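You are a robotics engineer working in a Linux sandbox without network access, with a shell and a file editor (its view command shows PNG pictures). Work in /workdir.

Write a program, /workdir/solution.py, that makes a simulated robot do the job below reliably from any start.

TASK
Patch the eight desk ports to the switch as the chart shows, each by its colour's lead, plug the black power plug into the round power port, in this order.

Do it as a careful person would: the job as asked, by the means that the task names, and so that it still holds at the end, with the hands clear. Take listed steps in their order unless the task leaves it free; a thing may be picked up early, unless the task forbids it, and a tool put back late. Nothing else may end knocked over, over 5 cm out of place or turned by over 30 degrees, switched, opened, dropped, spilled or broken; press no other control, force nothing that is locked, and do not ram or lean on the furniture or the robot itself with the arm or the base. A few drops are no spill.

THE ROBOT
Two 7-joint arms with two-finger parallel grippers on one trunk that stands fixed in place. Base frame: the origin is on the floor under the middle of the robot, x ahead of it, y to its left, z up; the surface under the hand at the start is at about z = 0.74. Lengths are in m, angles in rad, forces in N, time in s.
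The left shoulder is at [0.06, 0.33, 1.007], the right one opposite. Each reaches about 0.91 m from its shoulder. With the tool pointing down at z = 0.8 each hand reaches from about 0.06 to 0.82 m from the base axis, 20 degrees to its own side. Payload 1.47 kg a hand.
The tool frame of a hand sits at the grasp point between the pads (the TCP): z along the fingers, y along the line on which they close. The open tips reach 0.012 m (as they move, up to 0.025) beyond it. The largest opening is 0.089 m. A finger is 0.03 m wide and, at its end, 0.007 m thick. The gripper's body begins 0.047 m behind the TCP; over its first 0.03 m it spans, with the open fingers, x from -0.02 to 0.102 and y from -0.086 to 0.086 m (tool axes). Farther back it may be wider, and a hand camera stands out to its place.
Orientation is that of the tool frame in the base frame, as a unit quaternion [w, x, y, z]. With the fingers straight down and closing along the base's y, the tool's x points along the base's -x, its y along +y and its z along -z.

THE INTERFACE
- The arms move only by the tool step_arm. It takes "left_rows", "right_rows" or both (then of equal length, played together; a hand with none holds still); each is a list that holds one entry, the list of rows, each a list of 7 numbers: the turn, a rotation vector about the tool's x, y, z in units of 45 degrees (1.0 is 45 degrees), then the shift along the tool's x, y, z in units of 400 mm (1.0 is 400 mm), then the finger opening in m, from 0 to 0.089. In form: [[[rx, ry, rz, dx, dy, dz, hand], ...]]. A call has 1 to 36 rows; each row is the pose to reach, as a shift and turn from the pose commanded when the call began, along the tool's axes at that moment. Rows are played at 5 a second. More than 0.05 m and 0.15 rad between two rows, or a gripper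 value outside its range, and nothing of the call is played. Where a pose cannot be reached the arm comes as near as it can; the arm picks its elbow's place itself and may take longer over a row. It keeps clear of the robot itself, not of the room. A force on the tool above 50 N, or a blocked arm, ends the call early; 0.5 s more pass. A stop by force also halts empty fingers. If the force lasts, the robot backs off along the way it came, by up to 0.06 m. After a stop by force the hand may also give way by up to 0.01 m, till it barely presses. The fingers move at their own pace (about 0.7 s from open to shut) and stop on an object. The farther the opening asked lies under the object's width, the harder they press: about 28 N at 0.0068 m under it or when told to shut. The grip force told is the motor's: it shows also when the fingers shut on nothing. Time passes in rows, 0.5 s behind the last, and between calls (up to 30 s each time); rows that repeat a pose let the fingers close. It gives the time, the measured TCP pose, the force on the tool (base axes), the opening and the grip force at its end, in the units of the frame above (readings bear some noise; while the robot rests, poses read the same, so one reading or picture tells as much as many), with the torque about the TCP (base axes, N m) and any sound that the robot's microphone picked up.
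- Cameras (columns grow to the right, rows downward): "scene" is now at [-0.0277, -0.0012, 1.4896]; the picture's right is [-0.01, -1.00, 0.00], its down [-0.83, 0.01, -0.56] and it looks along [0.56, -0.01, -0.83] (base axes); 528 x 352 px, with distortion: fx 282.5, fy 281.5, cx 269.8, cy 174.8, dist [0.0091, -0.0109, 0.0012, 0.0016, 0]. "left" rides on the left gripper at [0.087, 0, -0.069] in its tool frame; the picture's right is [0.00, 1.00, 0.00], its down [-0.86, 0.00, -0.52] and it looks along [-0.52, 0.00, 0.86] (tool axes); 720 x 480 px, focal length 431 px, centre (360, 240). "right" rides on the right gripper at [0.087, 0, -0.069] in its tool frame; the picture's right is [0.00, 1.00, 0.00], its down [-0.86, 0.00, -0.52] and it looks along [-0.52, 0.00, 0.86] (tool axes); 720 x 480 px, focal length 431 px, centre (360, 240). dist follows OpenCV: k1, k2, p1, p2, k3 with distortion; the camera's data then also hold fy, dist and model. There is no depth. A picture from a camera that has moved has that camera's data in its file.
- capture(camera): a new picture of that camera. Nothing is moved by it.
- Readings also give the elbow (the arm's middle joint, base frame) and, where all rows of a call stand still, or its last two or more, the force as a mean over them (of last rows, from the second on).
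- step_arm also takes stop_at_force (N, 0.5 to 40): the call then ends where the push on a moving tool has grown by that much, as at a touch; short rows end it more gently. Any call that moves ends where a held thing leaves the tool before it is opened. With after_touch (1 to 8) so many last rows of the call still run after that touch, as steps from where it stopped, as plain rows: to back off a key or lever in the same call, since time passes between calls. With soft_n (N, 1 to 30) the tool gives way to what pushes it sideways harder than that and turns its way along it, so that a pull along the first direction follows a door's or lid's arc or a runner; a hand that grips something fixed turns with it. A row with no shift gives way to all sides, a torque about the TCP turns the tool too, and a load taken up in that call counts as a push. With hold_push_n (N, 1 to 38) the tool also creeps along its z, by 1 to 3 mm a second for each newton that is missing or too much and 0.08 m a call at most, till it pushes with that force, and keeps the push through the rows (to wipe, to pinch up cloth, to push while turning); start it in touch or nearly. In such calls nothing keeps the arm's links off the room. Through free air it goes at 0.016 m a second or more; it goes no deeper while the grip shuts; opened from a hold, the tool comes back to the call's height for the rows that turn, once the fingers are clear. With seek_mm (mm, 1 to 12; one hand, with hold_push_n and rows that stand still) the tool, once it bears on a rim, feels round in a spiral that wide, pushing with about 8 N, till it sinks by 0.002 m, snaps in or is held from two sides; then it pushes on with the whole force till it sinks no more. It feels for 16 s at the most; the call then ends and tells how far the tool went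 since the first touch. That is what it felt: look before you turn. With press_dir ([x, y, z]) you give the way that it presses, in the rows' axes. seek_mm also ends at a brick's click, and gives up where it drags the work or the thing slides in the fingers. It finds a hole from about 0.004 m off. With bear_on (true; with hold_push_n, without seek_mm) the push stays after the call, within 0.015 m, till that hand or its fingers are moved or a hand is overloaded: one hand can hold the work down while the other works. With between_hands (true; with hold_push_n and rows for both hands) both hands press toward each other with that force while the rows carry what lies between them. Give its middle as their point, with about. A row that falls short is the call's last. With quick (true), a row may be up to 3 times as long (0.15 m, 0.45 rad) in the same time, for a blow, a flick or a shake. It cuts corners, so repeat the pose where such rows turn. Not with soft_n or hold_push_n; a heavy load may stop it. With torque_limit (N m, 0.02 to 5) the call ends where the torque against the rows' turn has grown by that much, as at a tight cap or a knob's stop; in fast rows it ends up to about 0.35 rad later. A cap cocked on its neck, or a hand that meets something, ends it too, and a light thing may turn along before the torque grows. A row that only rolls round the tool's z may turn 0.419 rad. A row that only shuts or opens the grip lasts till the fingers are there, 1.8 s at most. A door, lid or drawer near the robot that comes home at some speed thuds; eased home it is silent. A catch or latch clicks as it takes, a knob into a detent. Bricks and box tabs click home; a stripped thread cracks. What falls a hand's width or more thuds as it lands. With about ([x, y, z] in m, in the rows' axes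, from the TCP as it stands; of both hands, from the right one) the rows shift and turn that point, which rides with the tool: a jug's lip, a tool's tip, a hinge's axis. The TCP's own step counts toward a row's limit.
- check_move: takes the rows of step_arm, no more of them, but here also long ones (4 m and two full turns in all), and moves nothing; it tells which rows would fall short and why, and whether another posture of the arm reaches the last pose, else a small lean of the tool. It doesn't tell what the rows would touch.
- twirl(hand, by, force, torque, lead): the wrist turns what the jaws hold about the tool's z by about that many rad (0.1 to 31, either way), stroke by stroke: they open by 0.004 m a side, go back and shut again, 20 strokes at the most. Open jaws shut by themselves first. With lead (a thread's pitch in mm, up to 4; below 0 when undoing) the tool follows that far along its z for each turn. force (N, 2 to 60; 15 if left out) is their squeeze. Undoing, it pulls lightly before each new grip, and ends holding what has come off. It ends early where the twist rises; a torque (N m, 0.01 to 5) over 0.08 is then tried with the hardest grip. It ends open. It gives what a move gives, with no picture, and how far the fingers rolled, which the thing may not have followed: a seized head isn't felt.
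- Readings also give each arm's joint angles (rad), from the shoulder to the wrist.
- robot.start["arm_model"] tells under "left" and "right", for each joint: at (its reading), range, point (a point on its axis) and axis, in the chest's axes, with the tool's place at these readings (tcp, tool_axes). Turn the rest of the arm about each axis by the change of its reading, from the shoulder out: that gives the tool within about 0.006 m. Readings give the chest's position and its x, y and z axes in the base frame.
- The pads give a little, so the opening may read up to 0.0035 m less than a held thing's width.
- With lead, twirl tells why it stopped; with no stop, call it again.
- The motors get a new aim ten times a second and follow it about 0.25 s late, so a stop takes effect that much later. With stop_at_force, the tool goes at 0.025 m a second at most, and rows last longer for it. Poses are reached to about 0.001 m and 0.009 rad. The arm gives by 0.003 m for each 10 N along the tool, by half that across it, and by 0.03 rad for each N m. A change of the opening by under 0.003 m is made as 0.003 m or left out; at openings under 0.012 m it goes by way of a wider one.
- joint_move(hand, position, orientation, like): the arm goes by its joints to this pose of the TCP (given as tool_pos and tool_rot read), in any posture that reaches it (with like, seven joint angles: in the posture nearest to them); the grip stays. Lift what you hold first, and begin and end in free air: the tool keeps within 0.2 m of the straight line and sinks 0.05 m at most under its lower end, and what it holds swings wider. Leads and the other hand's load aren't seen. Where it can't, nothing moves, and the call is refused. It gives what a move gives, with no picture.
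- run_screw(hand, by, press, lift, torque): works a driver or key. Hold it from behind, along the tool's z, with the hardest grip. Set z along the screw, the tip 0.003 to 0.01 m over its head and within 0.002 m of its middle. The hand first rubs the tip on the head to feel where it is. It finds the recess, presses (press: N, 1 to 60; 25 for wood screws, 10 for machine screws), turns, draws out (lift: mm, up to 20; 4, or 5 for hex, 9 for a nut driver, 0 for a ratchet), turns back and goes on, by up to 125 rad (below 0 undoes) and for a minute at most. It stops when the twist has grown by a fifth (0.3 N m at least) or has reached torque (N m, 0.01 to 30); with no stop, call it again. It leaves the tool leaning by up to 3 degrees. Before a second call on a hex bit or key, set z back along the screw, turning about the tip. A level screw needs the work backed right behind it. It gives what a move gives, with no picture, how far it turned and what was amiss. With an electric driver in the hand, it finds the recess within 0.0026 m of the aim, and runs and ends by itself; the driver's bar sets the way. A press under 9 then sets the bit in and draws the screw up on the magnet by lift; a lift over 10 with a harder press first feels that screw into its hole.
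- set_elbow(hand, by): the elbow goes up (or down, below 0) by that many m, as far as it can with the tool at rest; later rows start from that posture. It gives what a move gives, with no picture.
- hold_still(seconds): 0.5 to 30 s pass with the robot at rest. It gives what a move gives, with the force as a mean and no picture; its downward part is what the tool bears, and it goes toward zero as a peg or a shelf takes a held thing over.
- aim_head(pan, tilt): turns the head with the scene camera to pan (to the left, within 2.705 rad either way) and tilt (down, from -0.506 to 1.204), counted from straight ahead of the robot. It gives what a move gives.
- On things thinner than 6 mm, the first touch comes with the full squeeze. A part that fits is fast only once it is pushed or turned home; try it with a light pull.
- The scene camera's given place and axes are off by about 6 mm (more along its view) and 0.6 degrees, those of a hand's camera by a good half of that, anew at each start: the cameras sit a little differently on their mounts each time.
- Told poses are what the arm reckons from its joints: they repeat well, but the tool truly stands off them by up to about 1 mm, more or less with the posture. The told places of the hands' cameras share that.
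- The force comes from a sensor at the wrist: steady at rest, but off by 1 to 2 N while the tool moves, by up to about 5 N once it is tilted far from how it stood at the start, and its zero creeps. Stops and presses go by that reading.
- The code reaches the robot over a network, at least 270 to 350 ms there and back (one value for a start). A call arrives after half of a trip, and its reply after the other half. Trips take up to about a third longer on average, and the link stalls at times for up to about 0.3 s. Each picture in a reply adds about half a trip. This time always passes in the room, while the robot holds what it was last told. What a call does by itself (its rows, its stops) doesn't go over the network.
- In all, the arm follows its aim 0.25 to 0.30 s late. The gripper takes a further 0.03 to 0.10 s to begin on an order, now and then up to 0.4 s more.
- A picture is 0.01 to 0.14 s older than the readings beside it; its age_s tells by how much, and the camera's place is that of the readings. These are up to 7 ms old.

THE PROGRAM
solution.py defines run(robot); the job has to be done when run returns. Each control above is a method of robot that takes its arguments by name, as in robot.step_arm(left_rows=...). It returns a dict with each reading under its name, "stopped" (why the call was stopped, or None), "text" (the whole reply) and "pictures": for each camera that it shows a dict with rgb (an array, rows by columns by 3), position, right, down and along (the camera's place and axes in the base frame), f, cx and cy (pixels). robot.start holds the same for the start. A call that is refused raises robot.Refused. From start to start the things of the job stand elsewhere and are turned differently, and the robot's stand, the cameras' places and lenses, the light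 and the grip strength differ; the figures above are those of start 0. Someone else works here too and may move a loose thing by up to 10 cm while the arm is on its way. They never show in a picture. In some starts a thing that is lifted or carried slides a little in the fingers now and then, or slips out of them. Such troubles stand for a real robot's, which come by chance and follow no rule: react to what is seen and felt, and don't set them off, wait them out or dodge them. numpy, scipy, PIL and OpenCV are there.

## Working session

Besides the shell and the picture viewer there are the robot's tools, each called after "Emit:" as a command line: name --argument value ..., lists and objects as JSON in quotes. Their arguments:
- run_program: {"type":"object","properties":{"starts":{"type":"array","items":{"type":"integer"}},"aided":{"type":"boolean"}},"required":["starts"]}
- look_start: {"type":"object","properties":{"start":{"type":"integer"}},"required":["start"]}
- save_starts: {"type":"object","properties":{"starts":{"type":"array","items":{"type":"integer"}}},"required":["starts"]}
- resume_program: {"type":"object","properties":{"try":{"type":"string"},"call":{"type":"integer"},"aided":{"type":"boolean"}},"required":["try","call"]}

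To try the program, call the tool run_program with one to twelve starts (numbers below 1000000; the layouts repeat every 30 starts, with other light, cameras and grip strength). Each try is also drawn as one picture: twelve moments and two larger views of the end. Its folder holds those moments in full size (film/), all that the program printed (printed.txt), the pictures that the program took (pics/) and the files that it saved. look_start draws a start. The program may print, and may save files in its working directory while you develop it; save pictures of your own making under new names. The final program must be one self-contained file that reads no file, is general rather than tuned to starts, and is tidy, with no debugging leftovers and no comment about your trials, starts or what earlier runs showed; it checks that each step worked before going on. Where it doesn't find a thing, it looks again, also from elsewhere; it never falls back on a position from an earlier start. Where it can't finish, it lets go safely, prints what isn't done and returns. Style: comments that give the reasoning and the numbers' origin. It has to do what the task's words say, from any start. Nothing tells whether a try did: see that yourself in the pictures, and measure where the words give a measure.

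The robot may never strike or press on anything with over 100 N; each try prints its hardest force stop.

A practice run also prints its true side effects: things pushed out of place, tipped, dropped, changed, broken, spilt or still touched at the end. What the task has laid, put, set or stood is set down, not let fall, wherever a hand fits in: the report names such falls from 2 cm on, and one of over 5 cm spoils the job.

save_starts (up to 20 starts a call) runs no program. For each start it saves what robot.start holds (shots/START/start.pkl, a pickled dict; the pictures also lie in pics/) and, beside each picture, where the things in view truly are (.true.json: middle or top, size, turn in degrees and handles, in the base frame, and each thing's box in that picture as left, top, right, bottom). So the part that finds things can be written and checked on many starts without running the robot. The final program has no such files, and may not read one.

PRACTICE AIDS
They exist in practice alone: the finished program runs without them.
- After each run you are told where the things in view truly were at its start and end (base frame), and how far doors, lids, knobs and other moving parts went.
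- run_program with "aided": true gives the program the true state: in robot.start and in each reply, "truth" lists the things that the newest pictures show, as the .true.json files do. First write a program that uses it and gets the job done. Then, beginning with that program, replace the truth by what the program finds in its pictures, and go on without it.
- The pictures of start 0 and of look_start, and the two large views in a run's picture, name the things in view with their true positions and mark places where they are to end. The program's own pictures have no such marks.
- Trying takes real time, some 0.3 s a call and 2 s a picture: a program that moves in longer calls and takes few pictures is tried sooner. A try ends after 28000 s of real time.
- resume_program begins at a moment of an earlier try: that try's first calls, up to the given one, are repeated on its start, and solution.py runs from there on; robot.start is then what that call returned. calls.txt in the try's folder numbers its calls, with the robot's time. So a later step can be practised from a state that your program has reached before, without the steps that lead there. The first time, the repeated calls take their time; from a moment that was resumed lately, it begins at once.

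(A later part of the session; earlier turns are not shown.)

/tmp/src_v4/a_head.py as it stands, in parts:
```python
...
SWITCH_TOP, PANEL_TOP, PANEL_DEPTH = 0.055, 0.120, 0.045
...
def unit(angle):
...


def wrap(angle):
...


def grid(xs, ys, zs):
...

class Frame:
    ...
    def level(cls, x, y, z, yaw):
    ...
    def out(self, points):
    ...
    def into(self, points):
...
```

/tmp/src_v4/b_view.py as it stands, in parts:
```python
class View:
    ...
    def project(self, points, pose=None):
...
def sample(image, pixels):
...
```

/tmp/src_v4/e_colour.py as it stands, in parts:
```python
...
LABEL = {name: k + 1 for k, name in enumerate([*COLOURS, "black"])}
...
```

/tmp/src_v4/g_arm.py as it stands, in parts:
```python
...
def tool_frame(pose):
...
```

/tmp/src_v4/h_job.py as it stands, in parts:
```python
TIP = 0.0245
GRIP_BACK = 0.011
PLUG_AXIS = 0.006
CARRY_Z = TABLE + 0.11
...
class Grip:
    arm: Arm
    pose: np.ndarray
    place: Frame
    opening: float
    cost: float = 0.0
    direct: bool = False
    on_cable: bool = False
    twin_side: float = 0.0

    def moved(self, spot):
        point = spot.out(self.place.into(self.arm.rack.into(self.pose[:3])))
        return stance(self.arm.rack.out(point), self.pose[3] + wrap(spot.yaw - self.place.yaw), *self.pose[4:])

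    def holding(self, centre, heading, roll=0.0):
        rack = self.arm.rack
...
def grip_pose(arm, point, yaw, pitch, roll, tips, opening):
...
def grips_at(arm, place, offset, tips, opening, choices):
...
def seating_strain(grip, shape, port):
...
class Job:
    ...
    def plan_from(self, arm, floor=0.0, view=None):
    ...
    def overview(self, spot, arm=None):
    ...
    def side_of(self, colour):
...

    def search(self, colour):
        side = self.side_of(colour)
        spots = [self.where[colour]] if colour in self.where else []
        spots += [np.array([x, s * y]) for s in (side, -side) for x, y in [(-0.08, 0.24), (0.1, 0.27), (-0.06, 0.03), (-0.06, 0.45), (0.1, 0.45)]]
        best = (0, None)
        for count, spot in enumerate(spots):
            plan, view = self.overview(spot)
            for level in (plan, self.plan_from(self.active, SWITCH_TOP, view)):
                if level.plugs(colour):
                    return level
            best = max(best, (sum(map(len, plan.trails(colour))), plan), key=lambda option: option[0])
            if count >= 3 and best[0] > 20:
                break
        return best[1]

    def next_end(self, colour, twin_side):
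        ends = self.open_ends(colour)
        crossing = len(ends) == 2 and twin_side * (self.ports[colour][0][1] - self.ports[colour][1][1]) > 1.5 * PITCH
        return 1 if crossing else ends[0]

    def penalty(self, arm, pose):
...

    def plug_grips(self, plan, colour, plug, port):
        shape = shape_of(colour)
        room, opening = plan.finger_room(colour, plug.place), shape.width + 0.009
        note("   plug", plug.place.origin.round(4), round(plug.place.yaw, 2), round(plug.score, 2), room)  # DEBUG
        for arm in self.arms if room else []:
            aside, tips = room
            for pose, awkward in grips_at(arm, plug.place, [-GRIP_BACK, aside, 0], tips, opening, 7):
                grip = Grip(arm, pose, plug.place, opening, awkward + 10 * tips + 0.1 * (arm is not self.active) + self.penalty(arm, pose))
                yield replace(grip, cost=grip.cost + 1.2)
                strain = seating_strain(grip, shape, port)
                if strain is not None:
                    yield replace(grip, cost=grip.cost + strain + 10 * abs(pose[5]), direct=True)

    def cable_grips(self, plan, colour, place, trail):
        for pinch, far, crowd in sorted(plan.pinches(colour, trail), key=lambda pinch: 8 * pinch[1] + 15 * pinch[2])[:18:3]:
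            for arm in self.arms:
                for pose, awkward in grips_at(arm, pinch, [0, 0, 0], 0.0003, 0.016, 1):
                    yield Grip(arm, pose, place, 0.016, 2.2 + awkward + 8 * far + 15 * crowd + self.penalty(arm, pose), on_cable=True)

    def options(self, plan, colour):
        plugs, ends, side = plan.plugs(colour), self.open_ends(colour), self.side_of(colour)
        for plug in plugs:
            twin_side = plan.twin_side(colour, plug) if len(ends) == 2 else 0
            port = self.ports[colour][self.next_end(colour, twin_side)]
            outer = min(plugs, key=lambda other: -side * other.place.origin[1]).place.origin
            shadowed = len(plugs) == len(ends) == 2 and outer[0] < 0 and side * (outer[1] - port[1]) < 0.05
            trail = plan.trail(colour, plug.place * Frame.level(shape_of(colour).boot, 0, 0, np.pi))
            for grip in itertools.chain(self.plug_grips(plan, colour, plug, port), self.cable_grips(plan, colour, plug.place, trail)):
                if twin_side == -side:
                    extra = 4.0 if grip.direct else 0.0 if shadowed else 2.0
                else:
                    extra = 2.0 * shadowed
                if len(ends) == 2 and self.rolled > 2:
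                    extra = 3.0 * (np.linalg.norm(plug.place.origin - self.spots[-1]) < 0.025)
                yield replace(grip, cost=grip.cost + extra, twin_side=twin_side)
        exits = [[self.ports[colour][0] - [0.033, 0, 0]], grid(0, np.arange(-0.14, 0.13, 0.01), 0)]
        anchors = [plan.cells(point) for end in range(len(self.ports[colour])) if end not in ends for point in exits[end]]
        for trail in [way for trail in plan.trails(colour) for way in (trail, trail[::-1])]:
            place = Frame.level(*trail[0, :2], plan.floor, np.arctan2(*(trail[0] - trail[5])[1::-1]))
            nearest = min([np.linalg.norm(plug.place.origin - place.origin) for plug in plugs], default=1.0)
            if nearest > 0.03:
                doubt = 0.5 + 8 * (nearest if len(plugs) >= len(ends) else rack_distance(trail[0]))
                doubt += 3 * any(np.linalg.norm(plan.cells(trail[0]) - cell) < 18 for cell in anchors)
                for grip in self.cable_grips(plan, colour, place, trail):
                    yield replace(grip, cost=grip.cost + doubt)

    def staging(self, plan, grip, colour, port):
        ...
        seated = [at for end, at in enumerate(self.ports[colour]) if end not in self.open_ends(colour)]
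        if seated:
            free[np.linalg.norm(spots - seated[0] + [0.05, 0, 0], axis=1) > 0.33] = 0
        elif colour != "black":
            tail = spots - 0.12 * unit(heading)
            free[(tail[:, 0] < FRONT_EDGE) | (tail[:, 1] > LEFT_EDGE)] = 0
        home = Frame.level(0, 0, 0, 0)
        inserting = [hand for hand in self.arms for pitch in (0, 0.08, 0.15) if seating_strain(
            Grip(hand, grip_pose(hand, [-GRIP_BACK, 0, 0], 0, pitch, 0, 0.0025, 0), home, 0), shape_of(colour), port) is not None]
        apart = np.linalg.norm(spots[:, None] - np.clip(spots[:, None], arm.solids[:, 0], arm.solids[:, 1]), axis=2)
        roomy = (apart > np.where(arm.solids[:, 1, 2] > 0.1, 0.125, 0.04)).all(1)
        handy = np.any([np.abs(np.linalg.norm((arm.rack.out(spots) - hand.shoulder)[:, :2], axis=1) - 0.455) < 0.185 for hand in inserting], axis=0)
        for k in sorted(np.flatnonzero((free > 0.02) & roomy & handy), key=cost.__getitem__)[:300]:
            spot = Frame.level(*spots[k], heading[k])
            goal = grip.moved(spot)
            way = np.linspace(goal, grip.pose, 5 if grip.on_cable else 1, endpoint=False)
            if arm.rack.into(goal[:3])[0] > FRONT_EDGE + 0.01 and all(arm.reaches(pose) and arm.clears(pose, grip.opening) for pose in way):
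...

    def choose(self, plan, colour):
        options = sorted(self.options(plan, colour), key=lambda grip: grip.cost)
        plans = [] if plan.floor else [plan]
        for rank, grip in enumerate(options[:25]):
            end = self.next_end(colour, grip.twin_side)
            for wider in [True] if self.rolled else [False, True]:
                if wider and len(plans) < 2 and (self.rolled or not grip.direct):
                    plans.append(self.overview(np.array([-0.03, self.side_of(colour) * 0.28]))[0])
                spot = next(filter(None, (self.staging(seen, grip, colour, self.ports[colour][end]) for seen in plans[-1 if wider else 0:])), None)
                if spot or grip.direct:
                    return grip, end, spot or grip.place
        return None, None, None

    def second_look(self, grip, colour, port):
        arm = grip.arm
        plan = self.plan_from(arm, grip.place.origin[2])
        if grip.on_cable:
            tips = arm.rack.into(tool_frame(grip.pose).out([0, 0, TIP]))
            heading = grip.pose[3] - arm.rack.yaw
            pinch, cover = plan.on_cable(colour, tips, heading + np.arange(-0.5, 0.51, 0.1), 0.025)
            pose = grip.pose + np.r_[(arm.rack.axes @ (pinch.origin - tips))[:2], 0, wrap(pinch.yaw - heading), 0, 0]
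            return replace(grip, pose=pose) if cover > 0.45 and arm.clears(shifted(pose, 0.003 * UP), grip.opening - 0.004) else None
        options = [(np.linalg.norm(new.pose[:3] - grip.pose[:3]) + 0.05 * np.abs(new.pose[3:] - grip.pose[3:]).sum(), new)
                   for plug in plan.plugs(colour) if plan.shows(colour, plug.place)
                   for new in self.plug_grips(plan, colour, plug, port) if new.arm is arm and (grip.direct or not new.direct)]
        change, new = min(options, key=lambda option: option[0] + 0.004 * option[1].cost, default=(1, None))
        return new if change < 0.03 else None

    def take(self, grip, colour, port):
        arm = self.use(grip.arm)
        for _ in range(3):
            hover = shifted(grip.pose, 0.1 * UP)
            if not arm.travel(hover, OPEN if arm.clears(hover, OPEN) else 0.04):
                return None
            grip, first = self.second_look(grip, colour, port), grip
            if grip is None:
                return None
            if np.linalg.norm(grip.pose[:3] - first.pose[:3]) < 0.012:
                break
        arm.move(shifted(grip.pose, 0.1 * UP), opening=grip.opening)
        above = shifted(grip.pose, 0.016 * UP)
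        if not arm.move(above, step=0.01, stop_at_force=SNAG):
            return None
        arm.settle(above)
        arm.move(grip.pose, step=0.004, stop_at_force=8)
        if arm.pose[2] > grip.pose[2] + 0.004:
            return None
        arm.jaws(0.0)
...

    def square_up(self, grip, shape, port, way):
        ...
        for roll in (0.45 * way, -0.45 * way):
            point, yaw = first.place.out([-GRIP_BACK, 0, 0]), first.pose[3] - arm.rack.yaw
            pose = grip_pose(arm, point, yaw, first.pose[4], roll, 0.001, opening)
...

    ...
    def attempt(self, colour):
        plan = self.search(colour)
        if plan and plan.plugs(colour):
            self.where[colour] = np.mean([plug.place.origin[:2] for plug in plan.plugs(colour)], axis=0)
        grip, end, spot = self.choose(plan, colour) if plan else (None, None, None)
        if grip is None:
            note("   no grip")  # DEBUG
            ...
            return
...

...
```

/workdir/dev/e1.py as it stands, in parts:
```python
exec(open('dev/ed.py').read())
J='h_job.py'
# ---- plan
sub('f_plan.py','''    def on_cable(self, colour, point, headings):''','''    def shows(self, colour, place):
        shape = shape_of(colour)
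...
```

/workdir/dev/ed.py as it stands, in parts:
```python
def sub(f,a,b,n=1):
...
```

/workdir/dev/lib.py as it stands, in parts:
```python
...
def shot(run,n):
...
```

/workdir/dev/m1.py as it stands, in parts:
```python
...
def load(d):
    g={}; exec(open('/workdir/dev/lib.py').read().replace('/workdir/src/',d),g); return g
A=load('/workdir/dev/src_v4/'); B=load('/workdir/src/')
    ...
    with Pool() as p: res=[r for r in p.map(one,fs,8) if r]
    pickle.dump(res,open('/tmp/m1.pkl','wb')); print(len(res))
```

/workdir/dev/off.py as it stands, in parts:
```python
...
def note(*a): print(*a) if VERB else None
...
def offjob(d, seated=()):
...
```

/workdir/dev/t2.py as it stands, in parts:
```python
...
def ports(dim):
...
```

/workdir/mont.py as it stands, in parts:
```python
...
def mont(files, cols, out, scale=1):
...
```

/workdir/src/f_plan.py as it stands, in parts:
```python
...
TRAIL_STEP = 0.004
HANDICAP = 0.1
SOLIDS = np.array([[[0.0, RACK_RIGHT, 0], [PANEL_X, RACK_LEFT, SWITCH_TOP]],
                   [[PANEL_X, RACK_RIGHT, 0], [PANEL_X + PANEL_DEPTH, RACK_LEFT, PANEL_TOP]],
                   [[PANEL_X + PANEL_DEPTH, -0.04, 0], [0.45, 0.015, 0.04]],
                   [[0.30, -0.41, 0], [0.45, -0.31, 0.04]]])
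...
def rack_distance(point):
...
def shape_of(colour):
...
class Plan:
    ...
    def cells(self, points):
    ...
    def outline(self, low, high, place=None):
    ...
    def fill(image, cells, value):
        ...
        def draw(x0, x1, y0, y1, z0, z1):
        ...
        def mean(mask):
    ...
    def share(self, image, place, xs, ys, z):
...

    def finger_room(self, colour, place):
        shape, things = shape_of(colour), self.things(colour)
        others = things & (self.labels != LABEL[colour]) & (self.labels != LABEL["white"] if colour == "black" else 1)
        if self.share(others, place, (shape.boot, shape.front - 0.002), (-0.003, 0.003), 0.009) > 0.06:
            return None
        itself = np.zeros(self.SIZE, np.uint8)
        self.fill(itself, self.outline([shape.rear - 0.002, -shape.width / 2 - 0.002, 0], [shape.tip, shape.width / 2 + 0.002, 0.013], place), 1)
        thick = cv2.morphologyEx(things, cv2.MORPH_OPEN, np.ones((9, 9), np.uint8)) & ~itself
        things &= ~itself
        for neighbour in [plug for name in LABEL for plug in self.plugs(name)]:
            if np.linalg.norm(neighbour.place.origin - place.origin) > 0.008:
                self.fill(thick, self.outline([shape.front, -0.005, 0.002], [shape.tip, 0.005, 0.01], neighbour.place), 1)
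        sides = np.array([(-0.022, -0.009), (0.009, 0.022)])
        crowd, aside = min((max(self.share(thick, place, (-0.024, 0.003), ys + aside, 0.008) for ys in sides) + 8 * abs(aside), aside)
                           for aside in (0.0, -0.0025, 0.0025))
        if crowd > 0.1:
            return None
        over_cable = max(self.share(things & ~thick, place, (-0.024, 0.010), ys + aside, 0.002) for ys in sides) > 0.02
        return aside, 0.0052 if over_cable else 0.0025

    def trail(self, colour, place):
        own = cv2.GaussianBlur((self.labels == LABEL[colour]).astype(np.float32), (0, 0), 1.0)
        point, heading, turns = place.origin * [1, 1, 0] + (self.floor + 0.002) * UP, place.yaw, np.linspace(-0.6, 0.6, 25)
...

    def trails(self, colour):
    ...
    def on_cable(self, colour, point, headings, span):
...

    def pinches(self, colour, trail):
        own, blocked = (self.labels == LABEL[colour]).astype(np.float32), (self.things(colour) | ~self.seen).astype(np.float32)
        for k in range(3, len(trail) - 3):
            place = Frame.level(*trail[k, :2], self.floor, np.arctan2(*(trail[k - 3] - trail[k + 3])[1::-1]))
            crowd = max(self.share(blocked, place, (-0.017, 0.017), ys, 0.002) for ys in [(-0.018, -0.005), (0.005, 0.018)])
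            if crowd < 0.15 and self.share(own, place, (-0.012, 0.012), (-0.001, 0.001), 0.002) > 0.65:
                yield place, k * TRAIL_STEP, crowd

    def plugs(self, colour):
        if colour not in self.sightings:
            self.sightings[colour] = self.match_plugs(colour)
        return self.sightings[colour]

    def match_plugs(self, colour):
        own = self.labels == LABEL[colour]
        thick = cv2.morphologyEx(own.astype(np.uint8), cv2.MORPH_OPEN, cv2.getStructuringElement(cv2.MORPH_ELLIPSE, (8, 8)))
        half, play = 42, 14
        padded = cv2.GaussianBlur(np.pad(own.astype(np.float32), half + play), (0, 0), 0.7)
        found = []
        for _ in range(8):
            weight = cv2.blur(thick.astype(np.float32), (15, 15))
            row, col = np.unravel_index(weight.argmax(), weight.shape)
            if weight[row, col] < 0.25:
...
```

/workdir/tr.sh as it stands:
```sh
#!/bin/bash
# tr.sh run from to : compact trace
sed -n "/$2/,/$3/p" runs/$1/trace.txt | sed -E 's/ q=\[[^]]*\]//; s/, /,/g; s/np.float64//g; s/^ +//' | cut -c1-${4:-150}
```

```bash
cd /workdir; cat > /tmp/e2.py <<'E'
exec(open('dev/ed.py').read())
between('f_plan.py','    def finger_room(','    def trail(','''    def finger_room(self, colour, place):
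        shape, things = shape_of(colour), self.things(colour)
        others = things & (self.labels != LABEL[colour]) & (self.labels != LABEL["white"] if colour == "black" else 1)
        if self.share(others, place, (shape.boot, shape.front - 0.002), (-0.003, 0.003), 0.009) > 0.06:
            return None
        itself = np.zeros(self.SIZE, np.uint8)
        self.fill(itself, self.outline([shape.rear - 0.002, -shape.width / 2 - 0.002, 0], [shape.tip, shape.width / 2 + 0.002, 0.013], place), 1)
        thick = cv2.morphologyEx(things, cv2.MORPH_OPEN, np.ones((9, 9), np.uint8)) & ~itself
        things &= ~itself
        for neighbour in [plug for name in LABEL for plug in self.plugs(name)]:
            if np.linalg.norm(neighbour.place.origin - place.origin) > 0.008:
                self.fill(thick, self.outline([shape.rear, -0.005, 0.006], [shape.tip, 0.005, 0.01], neighbour.place), 1)
        sides = np.array([(-0.022, -0.009), (0.009, 0.022)])
        for along in (GRIP_REAR, GRIP_FRONT):
            crowd, aside = min((max(self.share(thick, place, (along - 0.013, along + 0.014), ys + aside, 0.008) for ys in sides) + 8 * abs(aside), aside)
                               for aside in (0.0, -0.0025, 0.0025))
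            if crowd < 0.1:
                cable = max(self.share(things & ~thick, place, (along - 0.013, along + 0.021), ys + aside, 0.002) for ys in sides)
                return along, aside, 0.0052 if cable > 0.02 else 0.0025
        return None

''')
between('f_plan.py','    def pinches(','    def plugs(','''    def pinches(self, colour, trail):
        own = (self.labels == LABEL[colour]).astype(np.float32)
        blocked = (self.things(colour) | ~self.seen).astype(np.float32)
        ys = np.arange(-0.025, 0.0251, 0.001)
        patch = grid(np.arange(-0.016, 0.0161, 0.002), ys, 0.002).reshape(-1, len(ys), 3)
        for k in range(3, len(trail) - 3):
            place = Frame.level(*trail[k, :2], self.floor, np.arctan2(*(trail[k - 3] - trail[k + 3])[1::-1]))
            mine, busy = (sample(image, self.cells(place.out(patch))) for image in (own, blocked))
            fits = []
            for opening, aside, margin in PINCHES:
                beyond = np.abs(ys - aside) - opening / 2
                under = (beyond > -margin) & (beyond < 0.007 + margin)
                crowd = max(busy[:, under & (side * ys > 0)].mean() for side in (-1, 1))
                between = (beyond <= -margin) & (np.abs(ys) > 0.0045)
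                strands, foreign = (image[:, between].mean(0).sum() / 4 for image in (mine, busy * (1 - mine)))
                if crowd < 0.15 and foreign < 0.3:
                    fits.append((15 * crowd + 2 * strands + 0.008 / opening + 0.0005 / margin - 0.5, opening, aside))
            if fits and mine[2:-2, np.abs(ys) < 0.0015].mean() > 0.6:
                cost, opening, aside = min(fits)
                yield cost + 8 * k * TRAIL_STEP, place, opening, aside

''')
sub('f_plan.py','HANDICAP = 0.1\n','''HANDICAP = 0.1
GRIP_REAR, GRIP_FRONT = -0.011, 0.007
PINCHES = [(0.026, 0.0, 0.003), (0.016, 0.0, 0.003), (0.012, 0.002, 0.001), (0.012, -0.002, 0.001)]
''')
sub('h_job.py','GRIP_BACK = 0.011\n','')
sub('h_job.py','''    opening: float
    cost: float = 0.0''','''    opening: float
    along: float = GRIP_REAR
    aside: float = 0.0
    cost: float = 0.0''')
between('h_job.py','    def plug_grips(','    def options(','''    def plug_grips(self, plan, colour, plug, port):
        shape = shape_of(colour)
        room, opening = plan.finger_room(colour, plug.place), shape.width + 0.009
        note("   plug", plug.place.origin.round(4), round(plug.place.yaw, 2), round(plug.score, 2), room)  # DEBUG
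        for arm in self.arms if room else []:
            along, aside, tips = room
            for pose, awkward in grips_at(arm, plug.place, [along, aside, 0], tips, opening, 7):
                cost = awkward + 10 * tips + 0.1 * (arm is not self.active) + self.penalty(arm, pose)
                grip = Grip(arm, pose, plug.place, opening, along, aside, cost + 1.2)
                yield grip
                strain = seating_strain(grip, shape, port) if along == GRIP_REAR else None
                if strain is not None:
                    yield replace(grip, cost=cost + strain + 10 * abs(pose[5]), direct=True)

    def cable_grips(self, plan, colour, place, trail):
        for cost, pinch, opening, aside in sorted(plan.pinches(colour, trail), key=lambda pinch: pinch[0])[:18:3]:
            for arm in self.arms:
                for pose, awkward in grips_at(arm, pinch, [0, aside, 0], 0.0003, opening, 1):
                    way = np.sign(np.cos(pose[3] - arm.rack.yaw - pinch.yaw))
                    yield Grip(arm, pose, place, opening, aside=way * aside, cost=2.2 + cost + awkward + self.penalty(arm, pose), on_cable=True)

''')
sub('h_job.py','grip_pose(hand, [-GRIP_BACK, 0, 0]','grip_pose(hand, [GRIP_REAR, 0, 0]')
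sub('h_job.py','first.place.out([-GRIP_BACK, 0, 0])','first.place.out([first.along, 0, 0])')
sub('h_job.py','''            pinch, cover = plan.on_cable(colour, tips, heading + np.arange(-0.5, 0.51, 0.1), 0.025)
            pose = grip.pose + np.r_[(arm.rack.axes @ (pinch.origin - tips))[:2], 0, wrap(pinch.yaw - heading), 0, 0]
''','''            expected = tips - grip.aside * unit(heading + np.pi / 2)
            pinch, cover = plan.on_cable(colour, expected, heading + np.arange(-0.5, 0.51, 0.1), 0.025)
            pose = grip.pose + np.r_[(arm.rack.axes @ (pinch.origin - expected))[:2], 0, wrap(pinch.yaw - heading), 0, 0]
''')
sub('h_job.py','if arm.pose[2] > grip.pose[2] + 0.004:','if arm.pose[2] > grip.pose[2] + (0.007 if grip.on_cable else 0.004):')
E
python3 /tmp/e2.py; sleep 240; cat /tmp/bash_jobs.1000/836acadfe6a1/std*
```

```text
real	10m11.844s
user	19m43.370s
sys	0m24.946s
def sub(f,a,b,n=1):
    f='/workdir/src/'+f; s=open(f).read(); assert a in s,(f,a); open(f,'w').write(s.replace(a,b) if n==0 else s.replace(a,b,n))
def between(f,a,b,new):
    f='/workdir/src/'+f; s=open(f).read(); i=s.index(a); j=s.index(b,i+1) if b else len(s); open(f,'w').write(s[:i]+new+s[j:])
2
1020
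```

```bash
cd /workdir; cat > dev/m2.py <<'E'
exec(open('/workdir/dev/lib.py').read())
res=pickle.load(open('/tmp/m1.pkl','rb'))
same=[];new=[];gone=[]
for run,n,(a,b) in res:
    for c in a:
        for p in b[c]:
            m=[q for q in a[c] if np.hypot(p[0]-q[0],p[1]-q[1])<0.004 and abs(wrap(p[2]-q[2]))<0.3]
            if m: same.append((np.hypot(p[0]-m[0][0],p[1]-m[0][1]),abs(wrap(p[2]-m[0][2]))))
            else: new.append((run,n,c,p))
        for q in a[c]:
            if not [p for p in b[c] if np.hypot(p[0]-q[0],p[1]-q[1])<0.004 and abs(wrap(p[2]-q[2]))<0.3]: gone.append((run,n,c,q))
same=np.array(same); print(len(same),np.percentile(same,[50,90,99],axis=0),len(new),len(gone))
print(collections.Counter(c for _,_,c,_ in new),collections.Counter(c for _,_,c,_ in gone))
def tile(run,n,c,p,col):
    d=shot(run,n); v=d['view']; f=d['frame']; pl=Frame.level(p[0],p[1],0,p[2])
    q=v.project(f.out(pl.out([[-0.013,-0.009,0.006],[0.01,-0.009,0.006],[0.023,0,0.006],[0.01,0.009,0.006],[-0.013,0.009,0.006]])))
    m=q.mean(0); s=np.linalg.norm(q[2]-(q[0]+q[4])/2); s=max(s,np.linalg.norm(q[0]-q[4])*2); k=50/s
    M=np.array([[k,0,70-k*m[0]],[0,k,70-k*m[1]]]); im=cv2.warpAffine(d['bgr'],M,(140,140))
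    cv2.polylines(im,[np.round((q@M[:,:2].T+M[:,2])*16).astype(np.int32)],True,col,1,cv2.LINE_AA,4)
    cv2.putText(im,'%s:%d %s%d'%(run.split('start')[1],n,c[:2],p[3]*100),(2,12),0,0.4,(0,255,255),1); return im
seen=set(); ims=[]
for run,n,c,p in new:
    key=(run,c,round(p[0]*50),round(p[1]*50),round(p[2]))
    if key not in seen: seen.add(key); ims.append((p[3],tile(run,n,c,p,(255,255,0))))
ims=[i for _,i in sorted(ims,key=lambda t:-t[0])]
print(len(ims)); mont(ims[:120],15,'v/a.png',1)
E
python3 dev/m2.py
```

```text
2739 [[0.     0.    ]
 [0.     0.    ]
 [0.0014 0.06  ]] 283 25
Counter({'red': 124, 'orange': 83, 'green': 34, 'yellow': 21, 'purple': 12, 'blue': 7, 'pink': 2}) Counter({'green': 11, 'orange': 6, 'purple': 6, 'pink': 1, 'yellow': 1})
54
```

View /workdir/v/a.png

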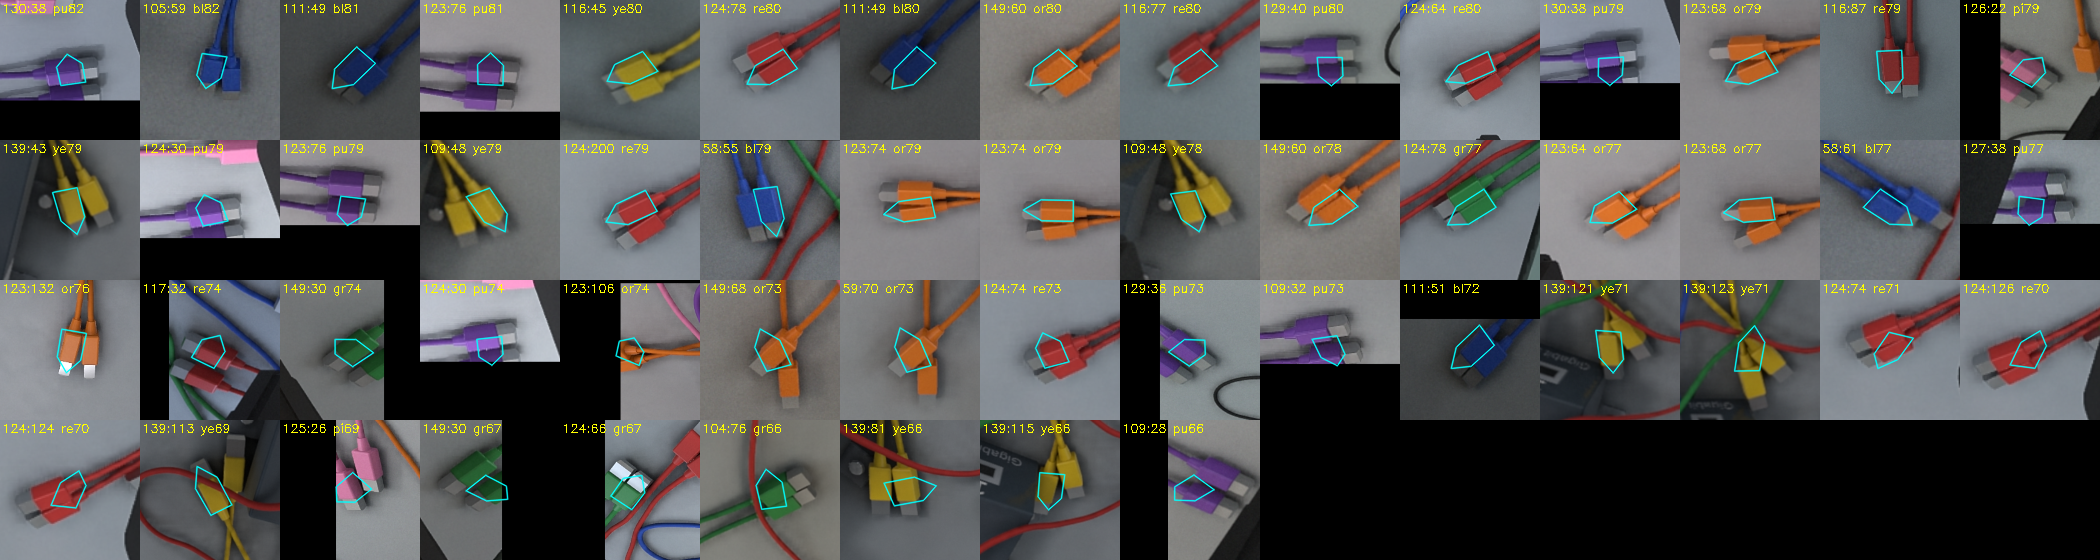

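```bash
cd /workdir; cat > /tmp/e3.py <<'E'
exec(open('dev/ed.py').read())
sub('f_plan.py','HANDICAP = 0.1\n','HANDICAP = 0.15\n')
between('h_job.py','    def search(','    def next_end(','''    def search(self, colour):
        side = self.side_of(colour)
        spots = [np.array([x, s * y]) for s in (side, -side) for x, y in [(-0.08, 0.24), (0.1, 0.27), (-0.06, 0.03), (-0.06, 0.45), (0.1, 0.45)]]
        if colour in self.where:
            spots = sorted([self.where[colour], *spots], key=lambda spot: np.linalg.norm(spot - self.where[colour]))
        for spot in spots:
            plan, view = self.overview(spot)
            on_switch = self.plan_from(self.active, SWITCH_TOP, view)
            yield on_switch if not plan.plugs(colour) and on_switch.plugs(colour) else plan

''')
sub('h_job.py','''            if nearest > 0.03:
                doubt = 0.5 + 8 * (nearest if len(plugs) >= len(ends) else rack_distance(trail[0]))
                doubt += 3 * any(np.linalg.norm(plan.cells(trail[0]) - cell) < 18 for cell in anchors)
                for grip in self.cable_grips(plan, colour, place, trail):
                    yield replace(grip, cost=grip.cost + doubt)
''','''            doubt = 0.5 + 8 * (nearest if len(plugs) >= len(ends) else rack_distance(trail[0]))
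            doubt += 3 * (nearest < 0.03 or any(np.linalg.norm(plan.cells(trail[0]) - cell) < 18 for cell in anchors))
            for grip in self.cable_grips(plan, colour, place, trail):
                yield replace(grip, cost=grip.cost + doubt)
''')
between('h_job.py','    def choose(','    def second_look(','''    def choose(self, colour):
        wide = functools.cache(lambda: self.overview(np.array([-0.03, self.side_of(colour) * 0.28]))[0])
        options, sighted = [], False
        for count, plan in enumerate(self.search(colour)):
            if plan.plugs(colour) and not sighted:
                self.where[colour], sighted = np.mean([plug.place.origin[:2] for plug in plan.plugs(colour)], axis=0), True
            options = sorted(options + [(grip, plan) for grip in self.options(plan, colour)], key=lambda option: option[0].cost)[:25]
            while options and (count >= 3 or sighted and options[0][0].cost < 4.5 + count):
                grip, seen = options.pop(0)
                end = self.next_end(colour, grip.twin_side)
                spot = None if self.rolled or seen.floor else self.staging(seen, grip, colour, self.ports[colour][end])
                if spot is None and (self.rolled or not grip.direct):
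                    spot = self.staging(wide(), grip, colour, self.ports[colour][end])
                if spot or grip.direct:
                    return grip, end, spot or grip.place
        return None, None, None

''')
sub('h_job.py','''        plan = self.search(colour)
        if plan and plan.plugs(colour):
            self.where[colour] = np.mean([plug.place.origin[:2] for plug in plan.plugs(colour)], axis=0)
        grip, end, spot = self.choose(plan, colour) if plan else (None, None, None)
''','''        grip, end, spot = self.choose(colour)
''')
E
python3 /tmp/e3.py
cat > dev/o2.py <<'E'
exec(open('/workdir/dev/off.py').read())
ims=[]
for a in sys.argv[1:]:
    run,colour,n,*seat=a.split(':'); run=sorted(glob.glob(f'/workdir/runs/*_start{run}/shot020.pkl'))[-1].split('/')[-2]
    d=shot(run,int(n)); job=offjob(d,[(colour,int(e)) for e in seat]); t=time.time(); plan=Plan(d['view'],d['frame'],job.arms[0].solids)
    if plan.trails(colour): job.where[colour]=np.mean(np.vstack(plan.trails(colour)),0)[:2]
    ops=sorted(job.options(plan,colour),key=lambda g:g.cost)
    print(a,[(p.place.origin[:2].round(3).tolist(),round(float(p.place.yaw),2),round(p.score,2)) for p in plan.plugs(colour)],len(ops),'%.1fs'%(time.time()-t))
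    im=draw(plan,[colour],crop=False)[::-1,::-1].copy()
    for k,g in enumerate(ops[:3]):
        sp=job.staging(plan,g,colour,job.ports[colour][0])
        print('  ',g.arm.name,round(g.cost,2),'cable'*g.on_cable,'direct'*int(g.direct),g.opening,g.along,g.aside,g.twin_side,None if sp is None else sp.origin)
        if k: continue
        f=tool_frame(g.pose)
        for s in (-1,1):
            q=plan.cells(d['frame'].into(f.out(grid([-0.012,0.012],s*(g.opening/2+np.array([0,0.007])),TIP))))[[0,1,3,2]]
            cv2.polylines(im,[np.round(q*16).astype(np.int32)],True,(255,0,255),1,cv2.LINE_AA,4)
        if sp: cv2.arrowedLine(im,*[tuple(int(v) for v in plan.cells(p)) for p in (g.place.origin,sp.origin)],(255,255,255),1)
    r,c=np.nonzero(plan.seen); ims.append(im[r.min():r.max(),c.min():c.max()][::-1,::-1].copy())
mont(ims,4,'v/a.png',1.0)
E
python3 dev/o2.py 123:orange:73 123:orange:74 123:orange:75 124:green:121 124:green:123 124:red:73 124:red:76 139:yellow:43 139:yellow:95 129:red:47:0 129:red:49:0 149:orange:60
```

```text
123:orange:73 [([-0.016, -0.257], -1.4, 0.75), ([-0.03, -0.258], -1.56, 0.74)] 295 2.5s
   right 2.51 cable  0.026 -0.011 0.0 -1.0 [ 0.04  -0.285  0.   ]
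   right 2.58 cable  0.026 -0.011 0.0 -1.0 [ 0.04  -0.285  0.   ]
   right 2.73 cable  0.026 -0.011 0.0 -1.0 [ 0.04  -0.285  0.   ]
123:orange:74 [([-0.016, -0.257], -1.39, 0.74), ([-0.031, -0.258], -1.58, 0.74)] 156 2.0s
   right 2.62 cable  0.026 -0.011 0.0 -1.0 [ 0.04  -0.285  0.   ]
   right 2.76 cable  0.026 -0.011 0.0 -1.0 [ 0.04  -0.285  0.   ]
   left 2.95 cable  0.026 -0.011 -0.0 -1.0 [ 0.04  -0.285  0.   ]
123:orange:75 [([-0.016, -0.258], -1.39, 0.79)] 49 1.5s
   right 0.22  direct 0.023 -0.011 0.0 0 [ 0.04  -0.285  0.   ]
   left 0.45  direct 0.023 -0.011 0.0 0 [ 0.04  -0.285  0.   ]
   right 0.46  direct 0.023 -0.011 0.0 0 [ 0.04  -0.285  0.   ]
124:green:121 [([0.083, 0.417], -0.84, 0.74), ([0.093, 0.426], -0.86, 0.73)] 72 1.1s
   left 3.63 cable  0.026 -0.011 -0.0 1.0 [0.04 0.36 0.  ]
   left 3.68 cable  0.026 -0.011 0.0 1.0 [0.04 0.36 0.  ]
   left 4.09 cable  0.016 -0.011 -0.0 1.0 [0.04 0.36 0.  ]
124:green:123 [([0.093, 0.426], -0.88, 0.75)] 12 1.3s
   left 7.36 cable  0.012 -0.011 -0.002 0.0 [0.025 0.375 0.   ]
   left 7.4 cable  0.012 -0.011 -0.002 0.0 [0.025 0.375 0.   ]
   left 7.73 cable  0.012 -0.011 -0.002 -1.0 [0.04 0.36 0.  ]
124:red:73 [([0.124, 0.354], -0.86, 0.74), ([0.11, 0.345], -1.03, 0.73)] 140 1.1s
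   left 3.53 cable  0.016 -0.011 -0.0 1.0 [0.07  0.315 0.   ]
   left 3.62 cable  0.016 -0.011 0.0 1.0 [0.07  0.315 0.   ]
   left 4.25 cable  0.016 -0.011 0.0 0.0 [0.055 0.315 0.   ]
124:red:76 [([0.104, 0.348], -2.58, 0.68)] 35 0.5s
   left 0.59  direct 0.023 -0.011 0.0 0 [-0.02   0.255 -0.   ]
   left 0.83  direct 0.023 -0.011 0.0 0 [-0.02   0.255 -0.   ]
   left 0.83  direct 0.023 -0.011 0.0 0 [-0.02   0.255 -0.   ]
139:yellow:43 [([0.036, 0.185], 0.72, 0.75), ([0.048, 0.17], 0.53, 0.75)] 16 2.0s
   left 7.05 cable  0.026 -0.011 0.0 0.0 [-0.05   0.255 -0.   ]
   right 7.21 cable  0.026 -0.011 0.0 0.0 None
   left 7.24 cable  0.026 -0.011 -0.0 0.0 [-0.05   0.255 -0.   ]
139:yellow:95 [([0.052, 0.172], -0.92, 0.67)] 128 1.5s
   left 8.32 cable  0.016 -0.011 0.0 0.0 [-0.065  0.255 -0.   ]
   left 8.38 cable  0.012 -0.011 0.002 0.0 [-0.065  0.255 -0.   ]
   right 8.53 cable  0.016 -0.011 0.0 0.0 [-0.065  0.255 -0.   ]
129:red:47:0 [([0.097, 0.286], 0.23, 0.87)] 34 0.9s
   left 1.52   0.023 0.007 0.0 0 [0.04  0.345 0.   ]
   left 1.76   0.023 0.007 0.0 0 [0.04  0.345 0.   ]
   left 1.76   0.023 0.007 0.0 0 [0.04  0.345 0.   ]
129:red:49:0 [([0.097, 0.286], 0.23, 0.88)] 46 0.8s
   left 1.52   0.023 0.007 0.0 0 [0.04  0.345 0.   ]
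   left 1.76   0.023 0.007 0.0 0 [0.04  0.345 0.   ]
   left 1.76   0.023 0.007 0.0 0 [0.04  0.345 0.   ]
149:orange:60 [([-0.006, -0.29], -0.86, 0.76), ([0.005, -0.279], -0.88, 0.74)] 108 1.1s
   right 3.19 cable  0.012 -0.011 0.002 -1.0 [ 0.055 -0.285  0.   ]
   right 3.22 cable  0.012 -0.011 0.002 -1.0 [ 0.055 -0.285  0.   ]
   right 3.26 cable  0.026 -0.011 0.0 -1.0 [ 0.085 -0.315  0.   ]
```

View /workdir/v/a.png

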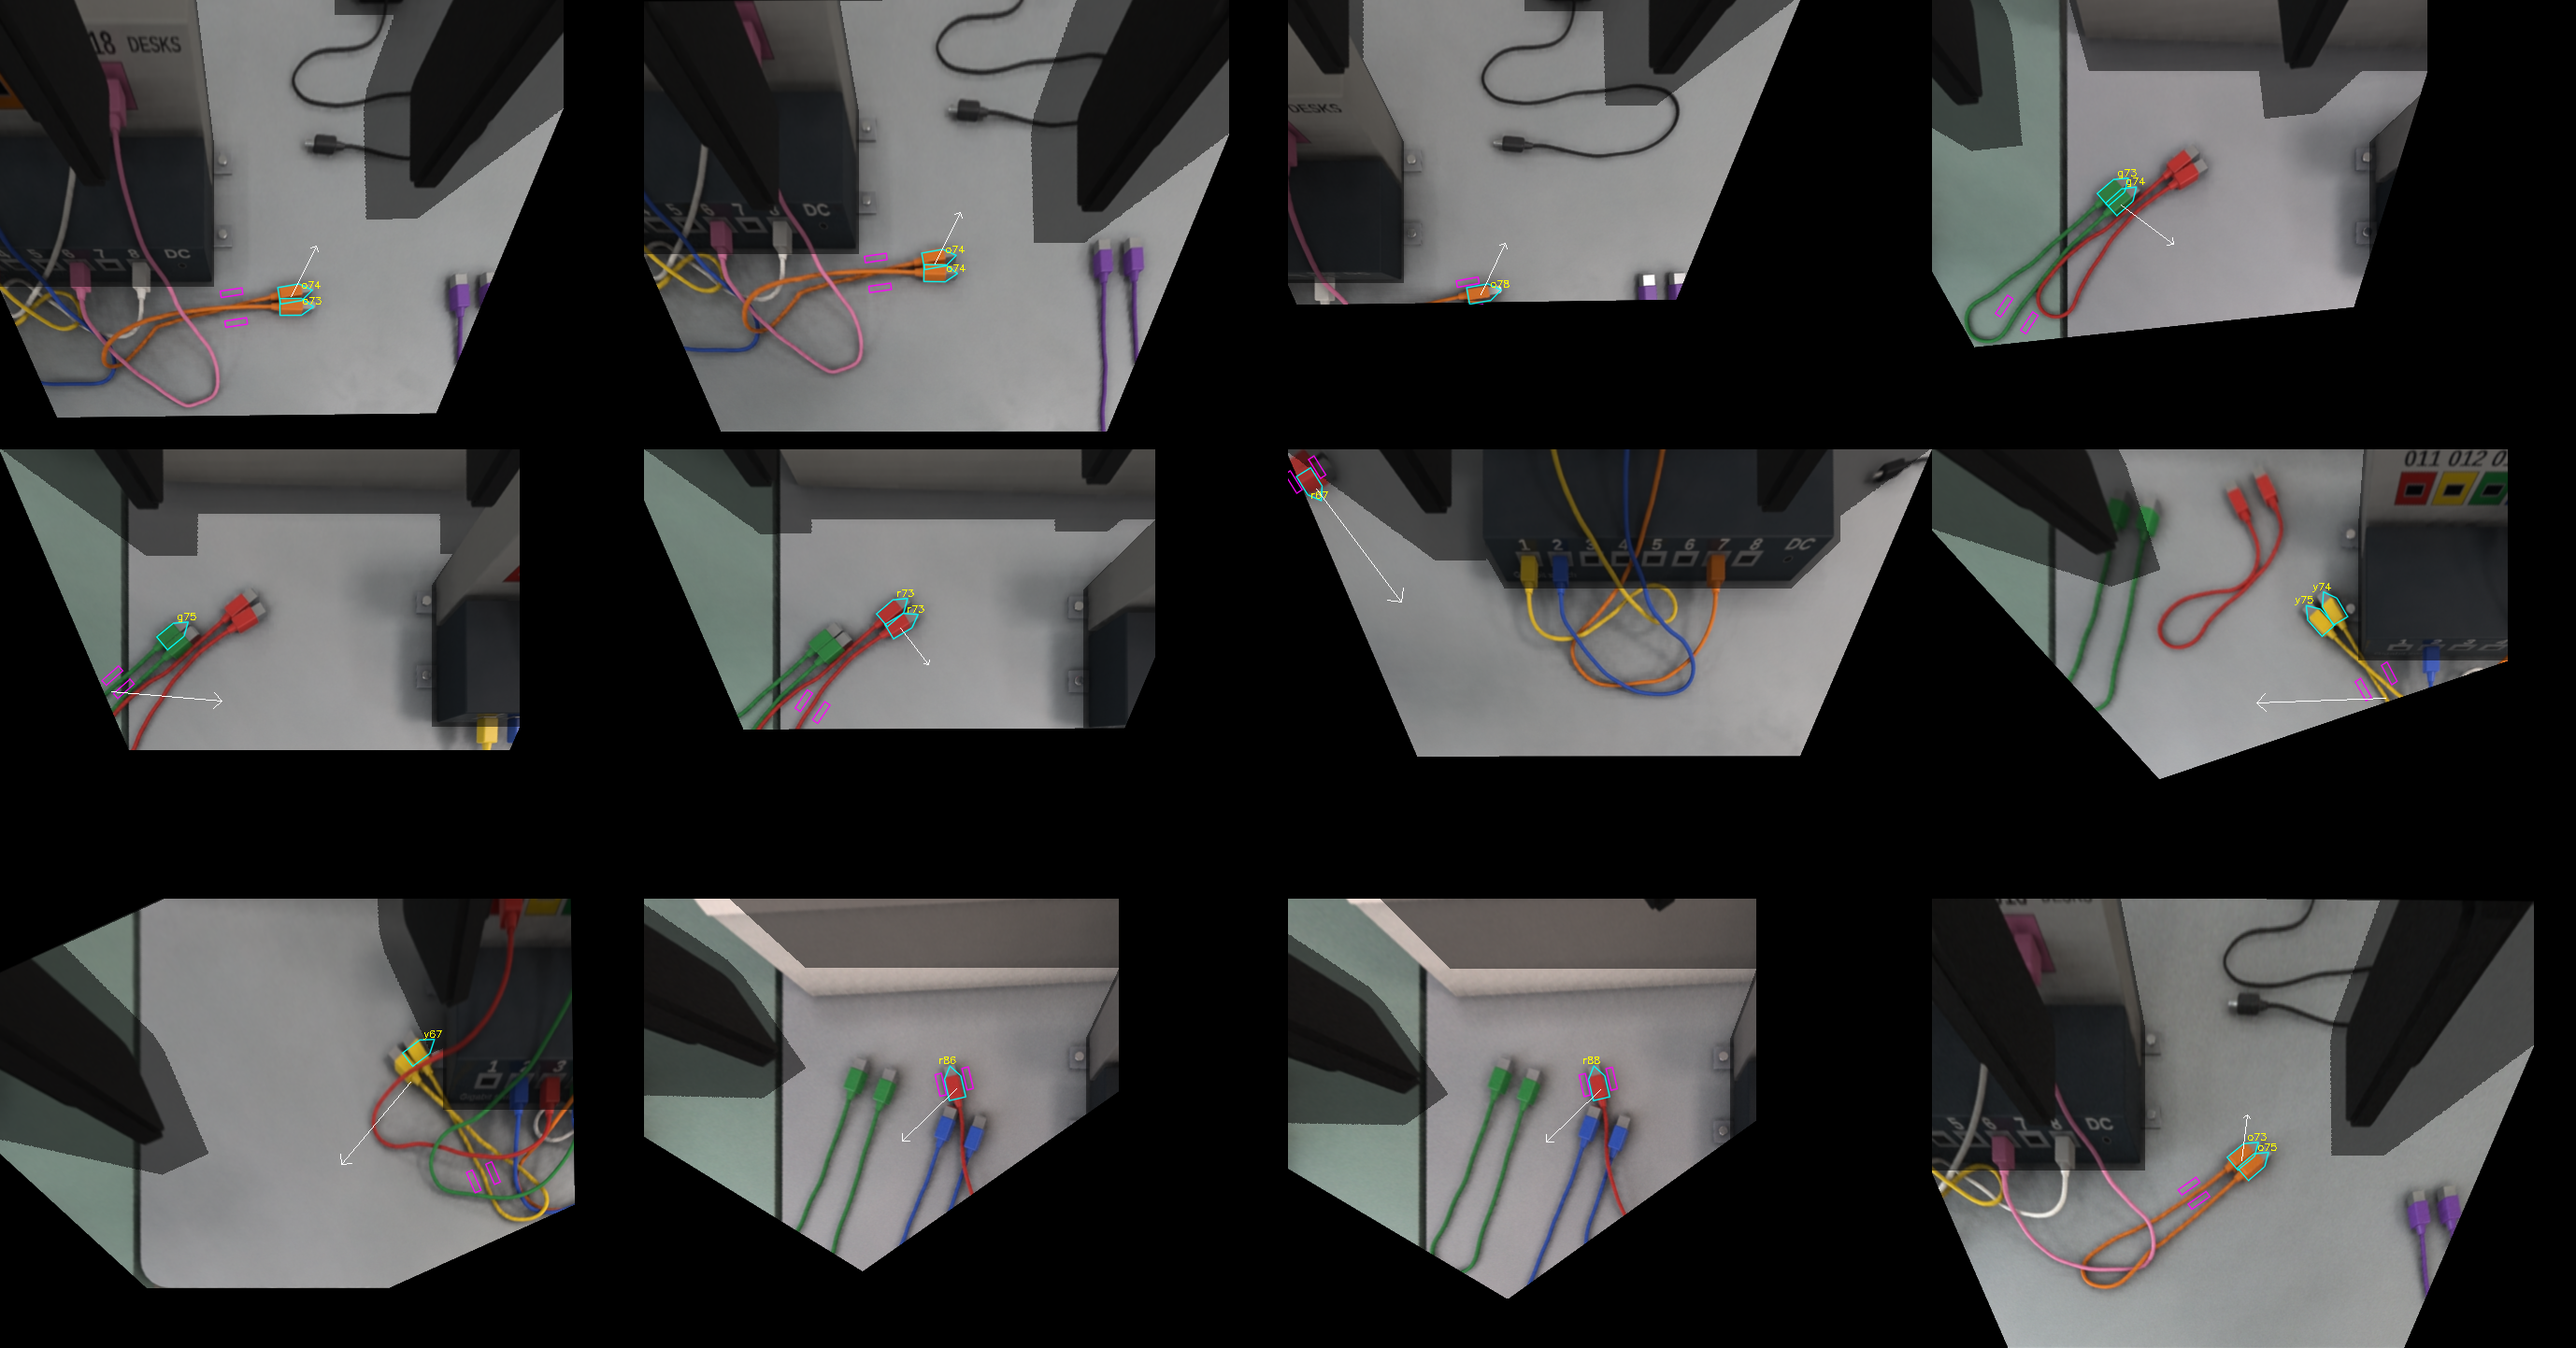

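```bash
cd /workdir; ./tr.sh 022_start123 "shot 60" "shot 73" 135 | grep -E "grip|spot|shot|stopped|taken" | cut -c1-110; python3 sh2.py 4 0.55 123:62 63 64 66 67 68 69 70 71 72
```

```text
shot 60
shot 61
shot 62
grip right [ 0.467  0.007  0.765 -1.085  0.     0.   ] cost 3.12  cable 
spot [-0.08 -0.24 -0.  ] -0.86
shot 63
r t=718.4 p=[-0.1357,-0.1359,0.0322,-1.0867,-0.0058,0.0058] miss=21.5/0.011 F=[3.2,2.2,1.5] w=0.0031  stopped 
r t=721.4 p=[-0.143,-0.1322,0.0658,-1.0939,0.001,0.01] miss=13.5/0.015 F=[2.8,2.5,0.4] w=0.0031  stopped in ro
r t=724.0 p=[-0.139,-0.1327,0.1037,-1.0984,0.0033,0.0137] miss=17.5/0.019 F=[4.0,3.5,-1.0] w=0.0031  stopped i
shot 64
grip right [ 0.409  0.074  0.765 -0.974  0.     0.   ] cost 3.46  cable 
spot [-0.095 -0.3   -0.   ] -0.99
shot 65
shot 66
grip right [ 0.48  -0.044  0.765 -0.555  0.     0.   ] cost 3.10  cable 
spot [-0.11 -0.24 -0.  ] -0.88
shot 67
shot 68
shot 69
shot 70
shot 71
grip right [ 0.422 -0.04   0.765 -1.121  0.     0.   ] cost 2.77  cable 
spot [-0.02  -0.255 -0.   ] -1.52
shot 72
shot 73
```

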